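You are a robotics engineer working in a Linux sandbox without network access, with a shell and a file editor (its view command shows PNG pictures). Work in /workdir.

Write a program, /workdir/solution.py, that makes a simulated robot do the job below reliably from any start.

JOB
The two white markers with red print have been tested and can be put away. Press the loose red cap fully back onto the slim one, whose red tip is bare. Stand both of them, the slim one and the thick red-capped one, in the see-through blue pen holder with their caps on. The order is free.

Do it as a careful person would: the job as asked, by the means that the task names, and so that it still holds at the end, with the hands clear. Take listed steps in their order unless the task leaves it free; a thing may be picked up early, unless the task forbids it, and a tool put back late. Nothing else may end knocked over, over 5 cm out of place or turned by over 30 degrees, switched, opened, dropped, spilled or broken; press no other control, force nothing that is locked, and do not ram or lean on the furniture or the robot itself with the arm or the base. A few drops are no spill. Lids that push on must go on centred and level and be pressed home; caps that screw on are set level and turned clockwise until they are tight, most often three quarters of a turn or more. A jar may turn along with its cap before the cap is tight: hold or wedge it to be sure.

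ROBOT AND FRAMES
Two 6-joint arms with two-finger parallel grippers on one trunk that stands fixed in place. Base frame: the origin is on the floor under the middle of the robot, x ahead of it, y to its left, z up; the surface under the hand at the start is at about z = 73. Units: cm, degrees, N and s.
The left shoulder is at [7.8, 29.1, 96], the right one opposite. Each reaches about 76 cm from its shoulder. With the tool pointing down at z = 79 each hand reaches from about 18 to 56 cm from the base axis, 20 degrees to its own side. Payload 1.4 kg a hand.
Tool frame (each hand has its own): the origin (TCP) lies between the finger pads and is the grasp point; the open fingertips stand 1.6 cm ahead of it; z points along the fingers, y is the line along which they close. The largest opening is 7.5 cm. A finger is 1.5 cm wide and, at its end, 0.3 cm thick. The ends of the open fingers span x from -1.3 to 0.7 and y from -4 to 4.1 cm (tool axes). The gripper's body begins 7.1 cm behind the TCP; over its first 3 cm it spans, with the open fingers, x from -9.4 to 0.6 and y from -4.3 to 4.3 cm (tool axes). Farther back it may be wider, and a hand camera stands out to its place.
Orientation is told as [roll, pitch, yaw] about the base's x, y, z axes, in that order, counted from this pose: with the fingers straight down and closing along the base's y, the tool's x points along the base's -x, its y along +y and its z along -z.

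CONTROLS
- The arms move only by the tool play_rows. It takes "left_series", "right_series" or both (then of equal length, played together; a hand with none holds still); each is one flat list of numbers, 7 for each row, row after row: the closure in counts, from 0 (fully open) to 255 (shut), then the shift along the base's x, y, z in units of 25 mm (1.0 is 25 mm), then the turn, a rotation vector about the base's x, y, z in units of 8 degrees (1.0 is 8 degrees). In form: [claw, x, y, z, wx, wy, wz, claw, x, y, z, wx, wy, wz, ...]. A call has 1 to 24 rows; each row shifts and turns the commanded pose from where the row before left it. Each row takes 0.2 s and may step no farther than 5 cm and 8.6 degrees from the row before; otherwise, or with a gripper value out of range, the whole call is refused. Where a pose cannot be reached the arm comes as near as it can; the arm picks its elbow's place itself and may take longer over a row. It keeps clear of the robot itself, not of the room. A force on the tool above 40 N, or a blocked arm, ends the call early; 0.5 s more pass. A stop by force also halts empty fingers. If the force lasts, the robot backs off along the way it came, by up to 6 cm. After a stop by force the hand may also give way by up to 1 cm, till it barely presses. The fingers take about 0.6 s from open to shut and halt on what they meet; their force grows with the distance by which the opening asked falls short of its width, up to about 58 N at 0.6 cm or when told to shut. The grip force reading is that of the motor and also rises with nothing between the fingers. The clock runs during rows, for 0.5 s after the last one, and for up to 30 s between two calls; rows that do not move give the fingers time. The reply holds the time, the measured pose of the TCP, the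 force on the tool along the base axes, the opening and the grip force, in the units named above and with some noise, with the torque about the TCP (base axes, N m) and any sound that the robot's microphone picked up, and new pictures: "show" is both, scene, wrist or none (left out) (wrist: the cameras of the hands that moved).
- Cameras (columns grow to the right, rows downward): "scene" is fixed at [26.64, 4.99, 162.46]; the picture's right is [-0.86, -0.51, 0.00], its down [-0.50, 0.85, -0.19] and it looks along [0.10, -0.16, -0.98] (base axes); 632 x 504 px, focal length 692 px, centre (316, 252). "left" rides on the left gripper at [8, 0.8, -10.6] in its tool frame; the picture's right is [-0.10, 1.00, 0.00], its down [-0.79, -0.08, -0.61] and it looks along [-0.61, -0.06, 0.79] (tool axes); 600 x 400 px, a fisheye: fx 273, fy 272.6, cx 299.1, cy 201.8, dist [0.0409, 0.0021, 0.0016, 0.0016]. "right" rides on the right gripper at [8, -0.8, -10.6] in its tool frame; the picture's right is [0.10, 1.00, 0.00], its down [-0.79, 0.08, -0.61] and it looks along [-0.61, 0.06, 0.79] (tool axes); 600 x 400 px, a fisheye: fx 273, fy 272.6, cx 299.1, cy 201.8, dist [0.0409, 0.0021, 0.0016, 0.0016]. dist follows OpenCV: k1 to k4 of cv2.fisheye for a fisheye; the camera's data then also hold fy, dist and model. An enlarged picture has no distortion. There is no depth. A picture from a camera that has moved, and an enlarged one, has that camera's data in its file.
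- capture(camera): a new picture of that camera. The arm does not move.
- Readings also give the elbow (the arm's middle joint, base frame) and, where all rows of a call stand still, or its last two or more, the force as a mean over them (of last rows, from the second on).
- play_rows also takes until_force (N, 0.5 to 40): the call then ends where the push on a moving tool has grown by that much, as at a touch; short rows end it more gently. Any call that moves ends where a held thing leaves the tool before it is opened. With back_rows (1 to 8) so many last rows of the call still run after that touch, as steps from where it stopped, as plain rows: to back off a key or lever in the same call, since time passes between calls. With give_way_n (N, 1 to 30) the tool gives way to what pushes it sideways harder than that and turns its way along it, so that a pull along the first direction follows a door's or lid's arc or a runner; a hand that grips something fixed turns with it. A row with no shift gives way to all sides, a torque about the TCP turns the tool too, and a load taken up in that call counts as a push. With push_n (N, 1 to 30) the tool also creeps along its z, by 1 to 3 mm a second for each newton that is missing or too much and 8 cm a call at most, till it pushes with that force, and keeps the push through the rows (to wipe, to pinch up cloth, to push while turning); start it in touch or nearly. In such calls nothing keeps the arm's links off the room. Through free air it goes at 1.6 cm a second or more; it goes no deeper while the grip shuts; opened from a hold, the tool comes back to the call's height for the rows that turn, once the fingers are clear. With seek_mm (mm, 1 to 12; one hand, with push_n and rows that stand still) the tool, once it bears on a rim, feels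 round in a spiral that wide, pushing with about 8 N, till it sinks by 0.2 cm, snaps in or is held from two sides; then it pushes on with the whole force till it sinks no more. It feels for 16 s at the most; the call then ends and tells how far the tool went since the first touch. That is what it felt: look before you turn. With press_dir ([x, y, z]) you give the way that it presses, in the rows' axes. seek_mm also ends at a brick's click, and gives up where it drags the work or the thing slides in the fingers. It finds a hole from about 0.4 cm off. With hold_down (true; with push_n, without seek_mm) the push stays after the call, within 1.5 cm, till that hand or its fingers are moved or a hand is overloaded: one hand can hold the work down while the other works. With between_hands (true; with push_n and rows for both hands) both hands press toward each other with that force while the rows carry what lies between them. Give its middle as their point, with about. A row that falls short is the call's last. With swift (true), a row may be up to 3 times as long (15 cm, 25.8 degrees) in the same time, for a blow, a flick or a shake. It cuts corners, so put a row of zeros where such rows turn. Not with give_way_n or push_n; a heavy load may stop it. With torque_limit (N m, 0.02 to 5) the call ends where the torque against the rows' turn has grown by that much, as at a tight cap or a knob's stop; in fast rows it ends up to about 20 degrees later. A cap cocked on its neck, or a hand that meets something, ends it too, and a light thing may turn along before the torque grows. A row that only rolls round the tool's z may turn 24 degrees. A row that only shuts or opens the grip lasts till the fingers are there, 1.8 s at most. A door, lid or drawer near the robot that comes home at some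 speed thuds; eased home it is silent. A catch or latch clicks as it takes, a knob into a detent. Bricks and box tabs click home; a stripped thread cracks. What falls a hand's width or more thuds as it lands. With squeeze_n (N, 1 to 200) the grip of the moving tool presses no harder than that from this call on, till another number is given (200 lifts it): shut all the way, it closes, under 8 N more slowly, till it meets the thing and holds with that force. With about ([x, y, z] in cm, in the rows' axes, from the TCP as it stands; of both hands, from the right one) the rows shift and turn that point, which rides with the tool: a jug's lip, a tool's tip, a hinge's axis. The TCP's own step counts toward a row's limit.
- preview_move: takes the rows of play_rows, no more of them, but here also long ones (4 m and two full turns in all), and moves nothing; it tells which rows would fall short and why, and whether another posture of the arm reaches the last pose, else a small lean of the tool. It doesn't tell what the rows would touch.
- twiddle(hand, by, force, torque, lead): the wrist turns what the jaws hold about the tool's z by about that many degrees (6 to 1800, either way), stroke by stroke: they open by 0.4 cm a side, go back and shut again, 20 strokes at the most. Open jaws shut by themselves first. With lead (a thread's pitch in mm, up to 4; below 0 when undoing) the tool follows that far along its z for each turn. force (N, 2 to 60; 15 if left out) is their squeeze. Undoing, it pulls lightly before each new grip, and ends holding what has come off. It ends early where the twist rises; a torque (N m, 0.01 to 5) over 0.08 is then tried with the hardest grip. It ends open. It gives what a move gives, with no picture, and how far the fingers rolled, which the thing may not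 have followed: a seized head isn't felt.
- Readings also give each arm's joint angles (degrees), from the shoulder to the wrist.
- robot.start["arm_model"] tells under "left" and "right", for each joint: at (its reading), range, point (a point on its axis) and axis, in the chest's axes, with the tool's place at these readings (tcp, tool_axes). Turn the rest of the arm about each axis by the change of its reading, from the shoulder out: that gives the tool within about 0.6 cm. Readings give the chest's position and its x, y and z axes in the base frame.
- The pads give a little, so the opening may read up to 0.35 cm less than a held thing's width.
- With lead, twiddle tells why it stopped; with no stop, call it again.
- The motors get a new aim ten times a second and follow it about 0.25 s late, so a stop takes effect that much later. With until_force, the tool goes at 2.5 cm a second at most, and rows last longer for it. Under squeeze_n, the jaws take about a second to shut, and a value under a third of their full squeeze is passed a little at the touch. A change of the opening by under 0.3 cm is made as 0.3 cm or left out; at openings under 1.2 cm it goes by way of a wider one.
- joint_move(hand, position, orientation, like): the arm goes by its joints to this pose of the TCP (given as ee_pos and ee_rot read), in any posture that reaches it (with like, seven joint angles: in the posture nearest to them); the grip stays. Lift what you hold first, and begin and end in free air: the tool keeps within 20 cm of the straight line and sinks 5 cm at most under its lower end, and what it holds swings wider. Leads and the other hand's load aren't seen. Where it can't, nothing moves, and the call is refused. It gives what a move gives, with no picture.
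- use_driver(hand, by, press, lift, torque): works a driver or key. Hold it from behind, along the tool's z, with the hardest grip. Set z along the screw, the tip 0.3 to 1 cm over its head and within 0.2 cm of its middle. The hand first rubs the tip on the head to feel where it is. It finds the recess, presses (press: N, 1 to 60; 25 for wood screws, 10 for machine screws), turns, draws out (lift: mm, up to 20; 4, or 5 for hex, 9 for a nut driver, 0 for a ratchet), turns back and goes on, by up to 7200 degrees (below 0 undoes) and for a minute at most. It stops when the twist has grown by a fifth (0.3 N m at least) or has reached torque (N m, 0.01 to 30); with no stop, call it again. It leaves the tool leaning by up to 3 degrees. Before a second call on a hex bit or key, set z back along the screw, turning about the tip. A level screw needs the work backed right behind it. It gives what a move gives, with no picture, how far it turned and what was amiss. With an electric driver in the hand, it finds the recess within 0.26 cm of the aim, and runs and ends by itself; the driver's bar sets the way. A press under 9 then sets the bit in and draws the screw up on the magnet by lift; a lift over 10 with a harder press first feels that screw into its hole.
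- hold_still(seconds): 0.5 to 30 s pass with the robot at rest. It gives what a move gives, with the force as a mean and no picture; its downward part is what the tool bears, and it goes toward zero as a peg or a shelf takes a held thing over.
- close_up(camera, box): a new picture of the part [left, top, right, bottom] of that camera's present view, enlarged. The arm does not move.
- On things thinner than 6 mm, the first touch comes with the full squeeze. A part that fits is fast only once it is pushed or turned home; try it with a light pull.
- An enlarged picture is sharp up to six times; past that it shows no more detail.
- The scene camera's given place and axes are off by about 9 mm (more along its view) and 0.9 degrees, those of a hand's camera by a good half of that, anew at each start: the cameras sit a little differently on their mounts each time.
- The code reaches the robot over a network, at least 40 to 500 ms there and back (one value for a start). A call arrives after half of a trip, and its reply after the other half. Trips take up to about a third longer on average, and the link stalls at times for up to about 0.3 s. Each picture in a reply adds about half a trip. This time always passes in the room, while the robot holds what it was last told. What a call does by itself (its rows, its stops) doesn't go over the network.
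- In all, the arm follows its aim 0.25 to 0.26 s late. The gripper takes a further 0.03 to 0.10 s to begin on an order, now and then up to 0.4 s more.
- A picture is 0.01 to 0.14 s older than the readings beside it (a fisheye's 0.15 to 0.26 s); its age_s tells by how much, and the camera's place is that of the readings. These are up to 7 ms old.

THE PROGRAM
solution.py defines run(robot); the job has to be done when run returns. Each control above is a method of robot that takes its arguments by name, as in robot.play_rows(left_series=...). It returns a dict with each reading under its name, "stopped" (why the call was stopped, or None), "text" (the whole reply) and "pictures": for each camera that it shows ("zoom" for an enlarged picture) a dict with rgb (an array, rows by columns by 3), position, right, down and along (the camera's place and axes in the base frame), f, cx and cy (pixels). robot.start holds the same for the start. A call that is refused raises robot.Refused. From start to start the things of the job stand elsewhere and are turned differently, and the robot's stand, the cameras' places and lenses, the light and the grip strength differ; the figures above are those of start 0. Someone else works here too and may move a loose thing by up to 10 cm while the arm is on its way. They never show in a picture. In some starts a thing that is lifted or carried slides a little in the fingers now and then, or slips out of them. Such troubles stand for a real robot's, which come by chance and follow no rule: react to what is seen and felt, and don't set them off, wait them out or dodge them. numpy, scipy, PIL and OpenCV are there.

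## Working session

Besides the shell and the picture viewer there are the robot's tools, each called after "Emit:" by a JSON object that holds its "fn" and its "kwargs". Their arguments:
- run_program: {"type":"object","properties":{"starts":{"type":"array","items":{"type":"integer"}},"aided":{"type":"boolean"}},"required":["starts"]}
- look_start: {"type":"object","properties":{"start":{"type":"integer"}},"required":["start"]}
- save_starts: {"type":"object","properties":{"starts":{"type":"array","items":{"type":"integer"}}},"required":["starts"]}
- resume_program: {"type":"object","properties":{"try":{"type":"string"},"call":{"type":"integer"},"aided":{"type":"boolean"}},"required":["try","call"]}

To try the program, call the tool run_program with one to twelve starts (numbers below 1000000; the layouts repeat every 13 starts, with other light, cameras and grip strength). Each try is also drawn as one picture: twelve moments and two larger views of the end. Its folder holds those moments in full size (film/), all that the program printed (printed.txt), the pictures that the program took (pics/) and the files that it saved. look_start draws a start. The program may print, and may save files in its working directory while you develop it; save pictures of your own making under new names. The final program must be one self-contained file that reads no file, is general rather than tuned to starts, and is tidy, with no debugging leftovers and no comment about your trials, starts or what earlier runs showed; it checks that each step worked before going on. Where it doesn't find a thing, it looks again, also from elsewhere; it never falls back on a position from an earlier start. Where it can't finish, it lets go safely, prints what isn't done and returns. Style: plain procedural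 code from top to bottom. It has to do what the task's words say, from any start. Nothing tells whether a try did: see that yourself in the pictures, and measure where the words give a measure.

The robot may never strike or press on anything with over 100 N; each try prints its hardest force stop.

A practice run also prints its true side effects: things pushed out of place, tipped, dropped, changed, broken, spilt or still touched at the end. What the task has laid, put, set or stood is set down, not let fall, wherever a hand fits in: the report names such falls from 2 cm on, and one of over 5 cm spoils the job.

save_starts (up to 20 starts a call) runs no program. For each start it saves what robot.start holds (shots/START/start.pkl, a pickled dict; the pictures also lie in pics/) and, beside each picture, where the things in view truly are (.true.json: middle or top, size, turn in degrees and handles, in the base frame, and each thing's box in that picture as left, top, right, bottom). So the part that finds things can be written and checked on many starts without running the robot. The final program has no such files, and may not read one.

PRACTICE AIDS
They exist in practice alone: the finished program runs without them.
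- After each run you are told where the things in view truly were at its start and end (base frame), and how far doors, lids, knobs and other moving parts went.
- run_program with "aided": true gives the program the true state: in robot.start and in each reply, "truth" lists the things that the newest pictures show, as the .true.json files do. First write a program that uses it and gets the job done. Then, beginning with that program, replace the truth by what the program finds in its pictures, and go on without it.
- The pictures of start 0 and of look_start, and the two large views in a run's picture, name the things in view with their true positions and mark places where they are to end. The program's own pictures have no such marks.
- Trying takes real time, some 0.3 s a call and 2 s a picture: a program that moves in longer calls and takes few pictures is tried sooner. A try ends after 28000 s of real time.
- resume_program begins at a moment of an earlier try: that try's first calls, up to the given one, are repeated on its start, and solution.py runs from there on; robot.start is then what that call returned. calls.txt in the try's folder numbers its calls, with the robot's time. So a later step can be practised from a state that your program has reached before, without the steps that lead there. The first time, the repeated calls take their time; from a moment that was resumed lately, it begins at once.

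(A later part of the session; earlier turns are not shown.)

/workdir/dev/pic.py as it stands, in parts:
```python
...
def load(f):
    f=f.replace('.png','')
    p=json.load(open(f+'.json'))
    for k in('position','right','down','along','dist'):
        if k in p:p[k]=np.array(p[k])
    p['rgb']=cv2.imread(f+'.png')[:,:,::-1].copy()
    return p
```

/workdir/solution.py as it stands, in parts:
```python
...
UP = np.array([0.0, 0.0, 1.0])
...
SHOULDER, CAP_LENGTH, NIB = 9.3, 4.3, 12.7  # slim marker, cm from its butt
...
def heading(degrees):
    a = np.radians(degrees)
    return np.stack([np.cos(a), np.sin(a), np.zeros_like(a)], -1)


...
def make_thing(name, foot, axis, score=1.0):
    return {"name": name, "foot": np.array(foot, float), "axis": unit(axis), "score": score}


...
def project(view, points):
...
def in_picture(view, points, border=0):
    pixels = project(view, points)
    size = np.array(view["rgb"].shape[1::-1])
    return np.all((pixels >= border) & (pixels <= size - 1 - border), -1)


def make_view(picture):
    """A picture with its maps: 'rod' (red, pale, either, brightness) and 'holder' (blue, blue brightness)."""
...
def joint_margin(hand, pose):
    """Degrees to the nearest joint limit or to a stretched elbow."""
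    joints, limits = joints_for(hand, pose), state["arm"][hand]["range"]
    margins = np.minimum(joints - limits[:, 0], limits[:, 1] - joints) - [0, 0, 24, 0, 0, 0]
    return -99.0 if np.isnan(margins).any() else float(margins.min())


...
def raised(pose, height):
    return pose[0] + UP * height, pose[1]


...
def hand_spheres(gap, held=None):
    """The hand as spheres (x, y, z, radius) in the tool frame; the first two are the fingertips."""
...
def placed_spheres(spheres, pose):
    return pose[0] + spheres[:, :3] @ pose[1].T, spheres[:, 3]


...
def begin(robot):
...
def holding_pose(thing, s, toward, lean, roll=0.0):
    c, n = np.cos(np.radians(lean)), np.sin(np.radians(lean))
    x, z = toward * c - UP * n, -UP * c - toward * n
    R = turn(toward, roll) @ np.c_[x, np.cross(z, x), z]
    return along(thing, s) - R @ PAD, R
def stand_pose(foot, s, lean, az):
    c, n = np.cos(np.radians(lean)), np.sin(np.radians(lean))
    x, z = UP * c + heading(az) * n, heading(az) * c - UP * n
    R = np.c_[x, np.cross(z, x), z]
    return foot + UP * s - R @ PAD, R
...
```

View /workdir/dev/a.png

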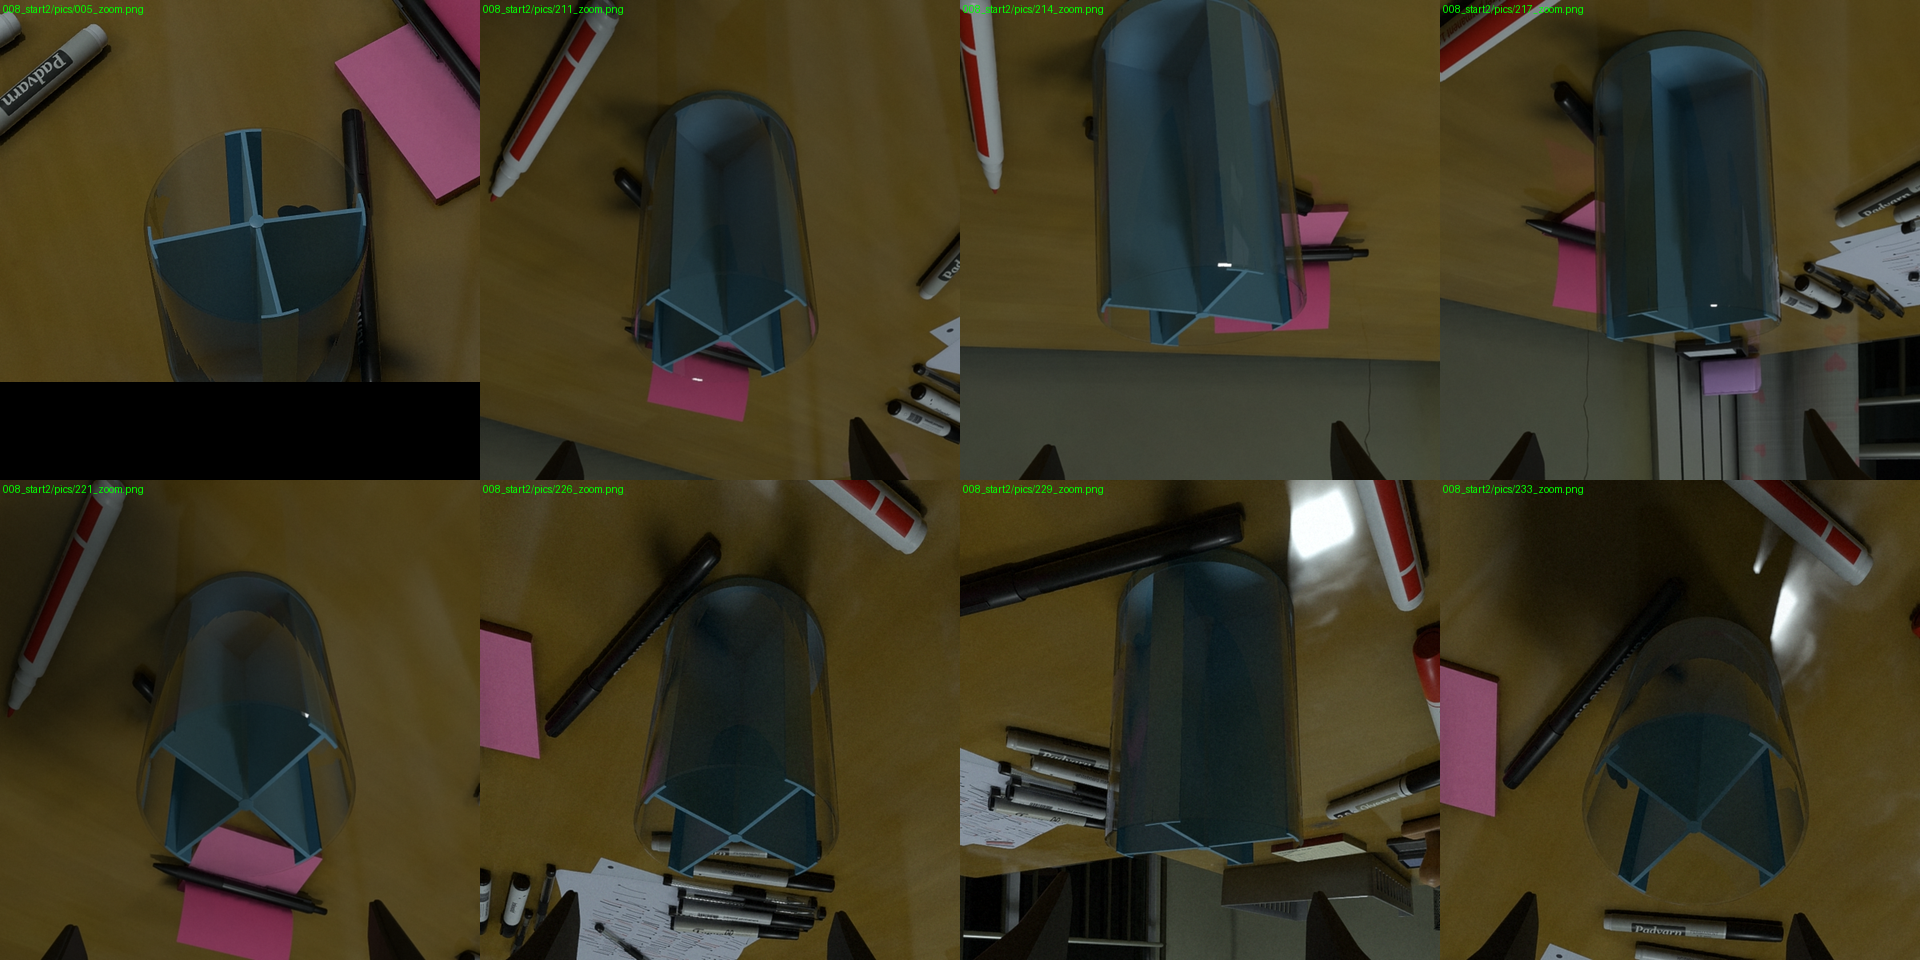

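View /workdir/dev/b.png

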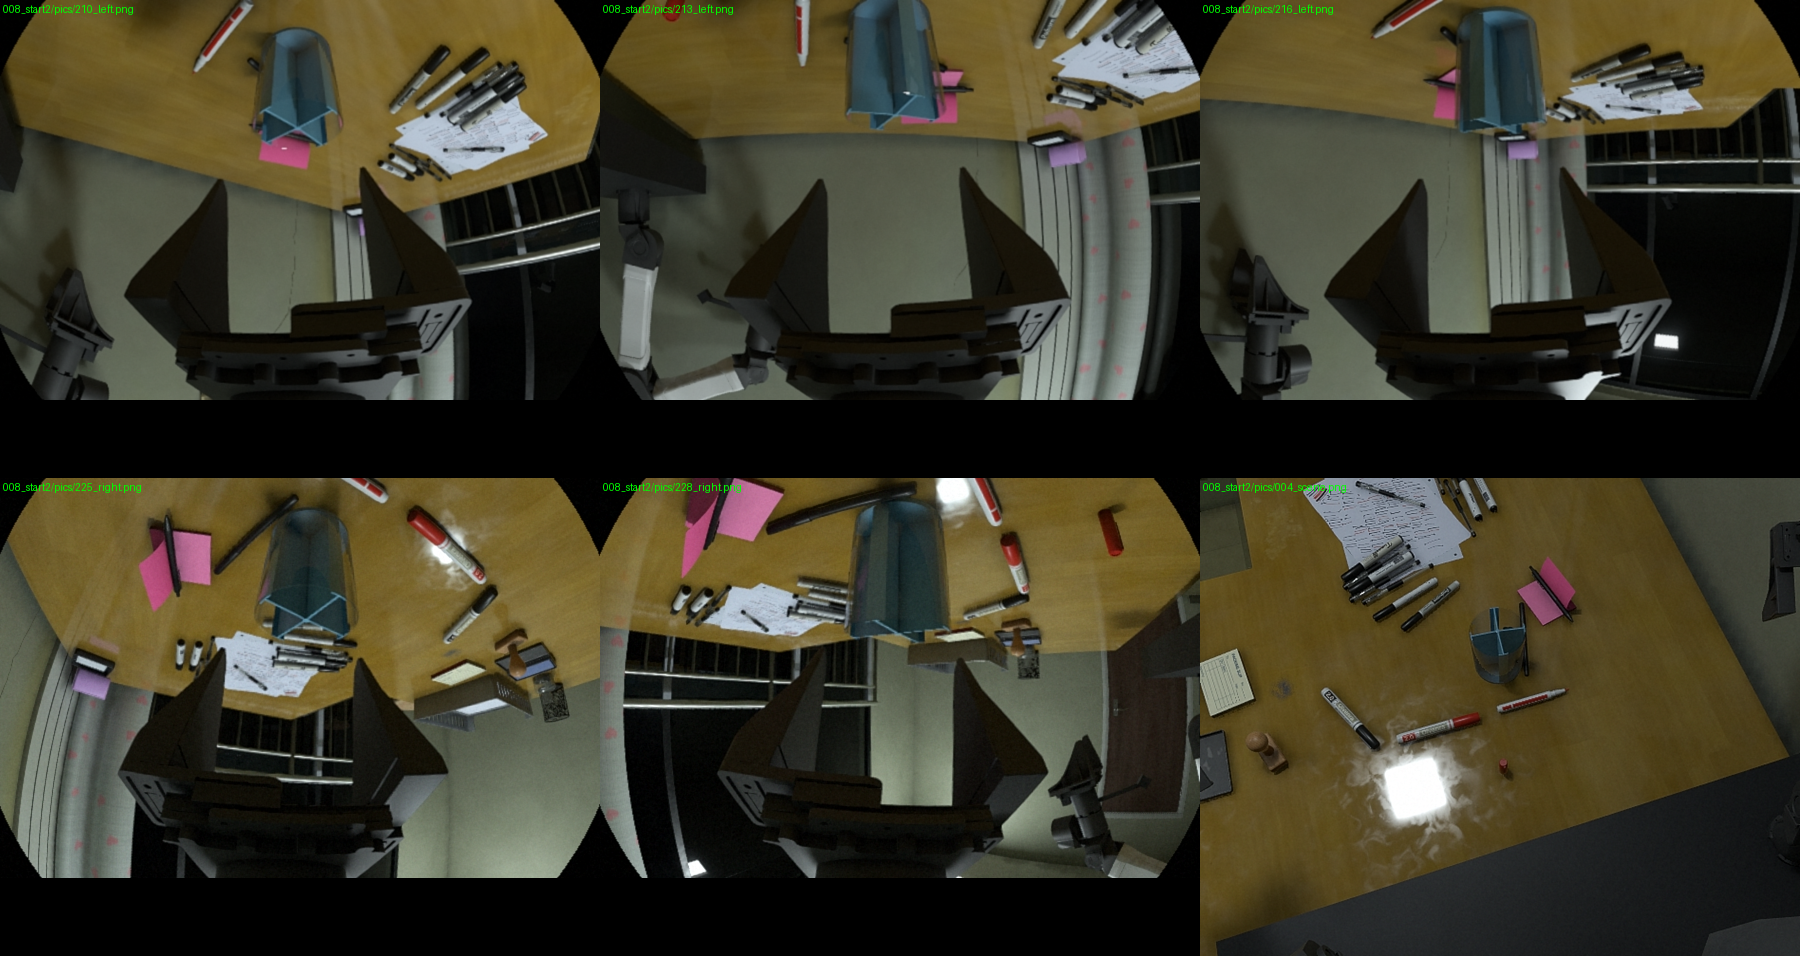

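```bash
cd /workdir && cat > dev/edges.py <<'EOF'
import sys,pickle,json,glob; sys.path.insert(0,'.'); sys.path.insert(0,'dev')
from solution import *
from pic import load
rows=[]
for n in list(range(0,6))+list(range(7,19)):
    st=pickle.load(open(f'shots/{n}/start.pkl','rb'))
    v=make_view(st['pictures']['scene'])
    w=cv2.morphologyEx(v['wood'].astype(np.uint8),cv2.MORPH_OPEN,np.ones((3,3)))
    T={t['name']:t for t in json.load(open(glob.glob(f'shots/{n}/pics/*scene.true.json')[0]))} if 0 else None
    def wood(P):
        ok=in_picture(v,P,1); px=project(v,P).astype(int)
        return np.where(ok,w[np.clip(px[...,1],0,503),np.clip(px[...,0],0,631)],2)
    ys=np.arange(-70,-20,.25); out=[]
    for x in (25,35,45,55):
        a=wood(np.c_[np.full(ys.size,x),ys,np.full(ys.size,73.)]); i=np.argmax(a==1)
        out.append((float(ys[i]),'edge' if i and a[i-1]==0 else 'off'))
    xs=np.arange(0,40,.25); e=[]
    for y in (-8,0,8):
        a=wood(np.c_[xs,np.full(xs.size,y),np.full(xs.size,73.)]); i=np.argmax(a==1); e.append(xs[i])
    print(n,out,'near',e,'cam',v['position'])
EOF
python dev/edges.py; cat dev/pic.py dev/sum.py
```

```text
0 [(-52.0, 'edge'), (-45.75, 'edge'), (-23.25, 'edge'), (-31.75, 'edge')] near [np.float64(17.25), np.float64(17.25), np.float64(17.5)] cam [ 26.64   4.99 162.46]
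1 [(-30.0, 'off'), (-29.5, 'off'), (-29.0, 'off'), (-28.5, 'off')] near [np.float64(34.0), np.float64(37.75), np.float64(23.25)] cam [ 37.95  -3.33 162.71]
2 [(-42.75, 'edge'), (-42.75, 'edge'), (-42.75, 'edge'), (-40.75, 'edge')] near [np.float64(17.25), np.float64(17.25), np.float64(17.25)] cam [  5.03   9.72 158.61]
3 [(-48.75, 'edge'), (-47.0, 'edge'), (-39.75, 'edge'), (-70.0, 'off')] near [np.float64(17.5), np.float64(17.5), np.float64(17.75)] cam [ 14.26   2.34 161.72]
4 [(-51.25, 'edge'), (-51.25, 'edge'), (-51.0, 'edge'), (-51.0, 'edge')] near [np.float64(22.5), np.float64(22.5), np.float64(22.5)] cam [ 18.02 -13.58 196.22]
5 [(-44.0, 'off'), (-48.0, 'off'), (-41.25, 'off'), (-25.5, 'off')] near [np.float64(22.75), np.float64(22.0), np.float64(21.75)] cam [ 61.76 -18.52 158.4 ]
7 [(-70.0, 'off'), (-42.0, 'edge'), (-42.25, 'edge'), (-35.75, 'off')] near [np.float64(16.75), np.float64(16.75), np.float64(16.75)] cam [ 41.74   6.01 163.23]
8 [(-46.5, 'edge'), (-39.25, 'edge'), (-32.75, 'edge'), (-45.0, 'edge')] near [np.float64(18.25), np.float64(18.25), np.float64(18.5)] cam [ 23.58   7.71 169.94]
9 [(-42.5, 'edge'), (-21.25, 'edge'), (-46.5, 'edge'), (-46.5, 'edge')] near [np.float64(16.75), np.float64(17.0), np.float64(17.0)] cam [ 39.19  26.3  169.34]
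10 [(-40.75, 'edge'), (-37.5, 'edge'), (-21.25, 'edge'), (-29.75, 'edge')] near [np.float64(18.75), np.float64(18.5), np.float64(17.0)] cam [ 23.93 -11.43 162.32]
11 [(-51.25, 'edge'), (-51.0, 'edge'), (-28.25, 'edge'), (-40.25, 'edge')] near [np.float64(16.75), np.float64(16.75), np.float64(16.75)] cam [ 21.31   4.55 170.31]
12 [(-45.5, 'edge'), (-42.0, 'edge'), (-24.25, 'edge'), (-50.0, 'edge')] near [np.float64(22.25), np.float64(22.25), np.float64(22.25)] cam [ 33.76  -4.77 162.9 ]
13 [(-38.0, 'edge'), (-41.75, 'edge'), (-39.25, 'edge'), (-53.5, 'off')] near [np.float64(18.25), np.float64(18.25), np.float64(17.25)] cam [ 18.78  -9.83 162.22]
14 [(-70.0, 'off'), (-43.75, 'edge'), (-44.0, 'edge'), (-44.0, 'edge')] near [np.float64(13.0), np.float64(21.25), np.float64(21.5)] cam [ 54.96  23.92 166.99]
15 [(-36.5, 'edge'), (-29.75, 'edge'), (-70.0, 'off'), (-70.0, 'off')] near [np.float64(17.0), np.float64(17.0), np.float64(17.25)] cam [ 17.49  -3.54 161.89]
16 [(-35.25, 'edge'), (-70.0, 'off'), (-70.0, 'off'), (-29.0, 'off')] near [np.float64(13.75), np.float64(14.0), np.float64(14.0)] cam [ 26.08   2.5  163.15]
17 [(-31.75, 'off'), (-33.25, 'edge'), (-48.75, 'off'), (-42.5, 'off')] near [np.float64(22.0), np.float64(22.0), np.float64(21.75)] cam [ 27.38 -13.5  161.85]
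18 [(-37.25, 'edge'), (-52.75, 'edge'), (-49.5, 'off'), (-24.5, 'edge')] near [np.float64(22.0), np.float64(22.25), np.float64(20.25)] cam [ 30.65  -9.83 162.63]
import json,numpy as np,cv2
def load(f):
    f=f.replace('.png','')
    p=json.load(open(f+'.json'))
    for k in('position','right','down','along','dist'):
        if k in p:p[k]=np.array(p[k])
    p['rgb']=cv2.imread(f+'.png')[:,:,::-1].copy()
    return p
import json,glob,pickle,os
for s in sorted(int(x) for x in os.listdir('shots')):
    if not os.path.exists(f'shots/{s}/start.pkl'): continue
    st=pickle.load(open(f'shots/{s}/start.pkl','rb'))
    print('==',s,'L',st['left_ee_pos'],'R',st['right_ee_pos'],'cam',st['pictures']['scene']['position'],st['pictures']['scene']['along'],st['pictures']['scene']['f'], st['chest position'])
    seen={}
    for c in ['scene','left','right']:
        for t in json.load(open(f'shots/{s}/pics/000_{c}.true.json'))['things']:
            if 'centre' in t: seen[(t['name'],tuple(t['centre']))]=t
    for k,t in sorted(seen.items()):
        if t['name'] in('pen holder','red ink permanent marker','red ink slim permanent marker','slim permanent marker cap','permanent marker cap'):
            print('   ',t['name'],t['centre'],t.get('size'),t.get('yaw'),t.get('tilt'),t.get('foot_top_z'))
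```

```bash
cd /workdir && cat > dev/rect.py <<'EOF'
import sys,pickle,json,glob; sys.path.insert(0,'.'); sys.path.insert(0,'dev')
from solution import *
from pic import load
ims=[]
for f,c in [('runs/008_start2/pics/005_zoom',(48.6,-3)),('runs/005_start3/pics/005_zoom',(50.2,-4.5)),('runs/008_start2/pics/233_zoom',(48.6,-3))]:
    v=make_view(load(f))
    g=np.linspace(7,-7,701); X,Y=np.meshgrid(g,g,indexing='ij')
    P=np.dstack([X+c[0],Y+c[1],np.full(X.shape,83.9)]); px=project(v,P).astype(np.float32)
    im=cv2.remap(v['rgb'],px[...,0],px[...,1],cv2.INTER_CUBIC)[:,:,::-1]
    im=np.clip(im*1.8,0,255).astype(np.uint8).copy()
    for k in range(0,701,50): cv2.line(im,(k,0),(k,8),(0,255,0)); cv2.line(im,(0,k),(8,k),(0,255,0))
    ims.append(im)
cv2.imwrite('dev/a.png',np.hstack(ims))
EOF
python dev/rect.py; python dev/sum.py | grep -A9 -E "== (2|3) " | grep holder
```

```text
    pen holder [48.6, -3.0, 78.4] [8.9, 8.9, 10.9] 45.0 0 [73.0, 83.9]
    pen holder [50.2, -4.5, 78.4] [8.9, 8.9, 10.9] 12.0 0 [73.0, 83.9]
    pen holder [59.8, -9.7, 78.4] [8.9, 8.9, 10.9] 158.0 0 [73.0, 83.9]
```

View /workdir/dev/a.png

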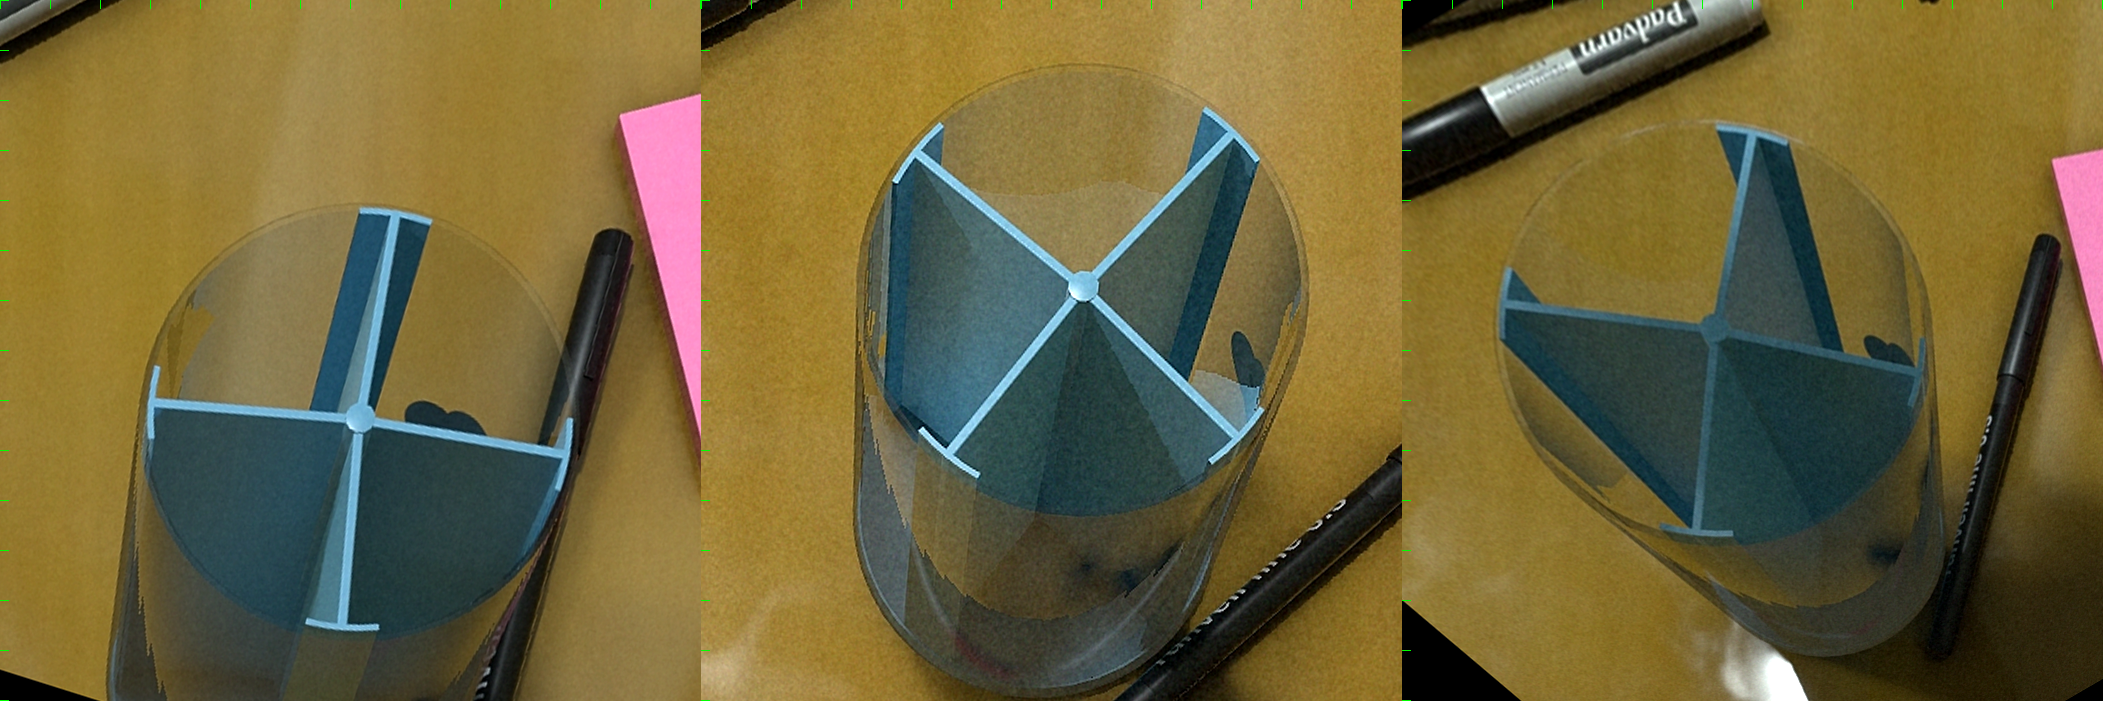

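```bash
cd /workdir && cat > dev/clear.py <<'EOF'
import sys,pickle; sys.path.insert(0,'.')
from solution import *
st=pickle.load(open('shots/2/start.pkl','rb'))
class R: start=st
begin(R)
spot=np.array([31,0,73.]); cap=make_thing('cap',spot+UP*SHOULDER,UP)
A=hand_spheres(1.3); B=hand_spheres(1.2)
for lean,s in [(18,7.4),(21,7.0),(25,6.6),(25,7.4),(30,6.0)]:
  for azr in (108.,116.):
    pr=stand_pose(spot,s,lean,azr); pb,rb=placed_spheres(B,pr)
    out=[]
    for az in (-150,-135,-120,-100,-70):
        for beta in (18,23):
            g=holding_pose(cap,2.9,heading(az+180.),beta)
            m=min(np.min(np.linalg.norm(placed_spheres(A,raised(g,h))[0][:,None]-pb,axis=2)-A[:,3:]-rb) for h in (0,2,4))
            out.append(f"{az}/{beta}:{m:.1f}({min(joint_margin('left',g),joint_margin('left',raised(g,6))):.0f})")
    print(lean,s,azr,'desk %.1f'%(np.min(pb[:,2]-rb)-73),'jm %.0f'%joint_margin('right',pr),' '.join(out))
EOF
python dev/clear.py
```

```text
18 7.4 108.0 desk 0.9 jm 13 -150/18:2.8(14) -150/23:2.9(11) -135/18:2.4(20) -135/23:2.8(19) -120/18:1.4(25) -120/23:1.8(27) -100/18:0.3(32) -100/23:1.0(37) -70/18:0.8(39) -70/23:1.6(41)
18 7.4 116.0 desk 0.9 jm 16 -150/18:2.7(14) -150/23:2.8(11) -135/18:2.6(20) -135/23:2.8(19) -120/18:2.1(25) -120/23:2.3(27) -100/18:0.6(32) -100/23:1.2(37) -70/18:0.5(39) -70/23:1.4(41)
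21 7.0 108.0 desk 1.0 jm 14 -150/18:2.2(14) -150/23:2.3(11) -135/18:1.8(20) -135/23:2.2(19) -120/18:0.9(25) -120/23:1.2(27) -100/18:-0.3(32) -100/23:0.4(37) -70/18:0.2(39) -70/23:1.1(41)
21 7.0 116.0 desk 1.0 jm 19 -150/18:2.1(14) -150/23:2.2(11) -135/18:2.0(20) -135/23:2.2(19) -120/18:1.6(25) -120/23:1.7(27) -100/18:0.0(32) -100/23:0.6(37) -70/18:-0.0(39) -70/23:0.9(41)
25 6.6 108.0 desk 1.2 jm 16 -150/18:1.3(14) -150/23:1.5(11) -135/18:1.0(20) -135/23:1.3(19) -120/18:0.2(25) -120/23:0.4(27) -100/18:-1.2(32) -100/23:-0.4(37) -70/18:-0.5(39) -70/23:0.3(41)
25 6.6 116.0 desk 1.2 jm 23 -150/18:1.2(14) -150/23:1.3(11) -135/18:1.2(20) -135/23:1.4(19) -120/18:0.8(25) -120/23:1.0(27) -100/18:-0.7(32) -100/23:-0.2(37) -70/18:-0.8(39) -70/23:0.1(41)
25 7.4 108.0 desk 2.0 jm 16 -150/18:1.0(14) -150/23:1.1(11) -135/18:0.6(20) -135/23:1.0(19) -120/18:-0.0(25) -120/23:0.1(27) -100/18:-1.5(32) -100/23:-0.8(37) -70/18:-0.8(39) -70/23:-0.0(41)
25 7.4 116.0 desk 2.0 jm 23 -150/18:0.9(14) -150/23:1.1(11) -135/18:0.8(20) -135/23:1.0(19) -120/18:0.4(25) -120/23:0.7(27) -100/18:-1.0(32) -100/23:-0.6(37) -70/18:-1.1(39) -70/23:-0.3(41)
30 6.0 108.0 desk 1.5 jm 16 -150/18:0.2(14) -150/23:0.5(11) -135/18:0.0(20) -135/23:0.1(19) -120/18:-0.6(25) -120/23:-0.4(27) -100/18:-1.9(32) -100/23:-1.3(37) -70/18:-1.2(39) -70/23:-0.5(41)
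30 6.0 116.0 desk 1.5 jm 28 -150/18:0.1(14) -150/23:0.3(11) -135/18:0.3(20) -135/23:0.4(19) -120/18:-0.3(25) -120/23:-0.0(27) -100/18:-1.4(32) -100/23:-1.0(37) -70/18:-1.5(39) -70/23:-0.8(41)
```

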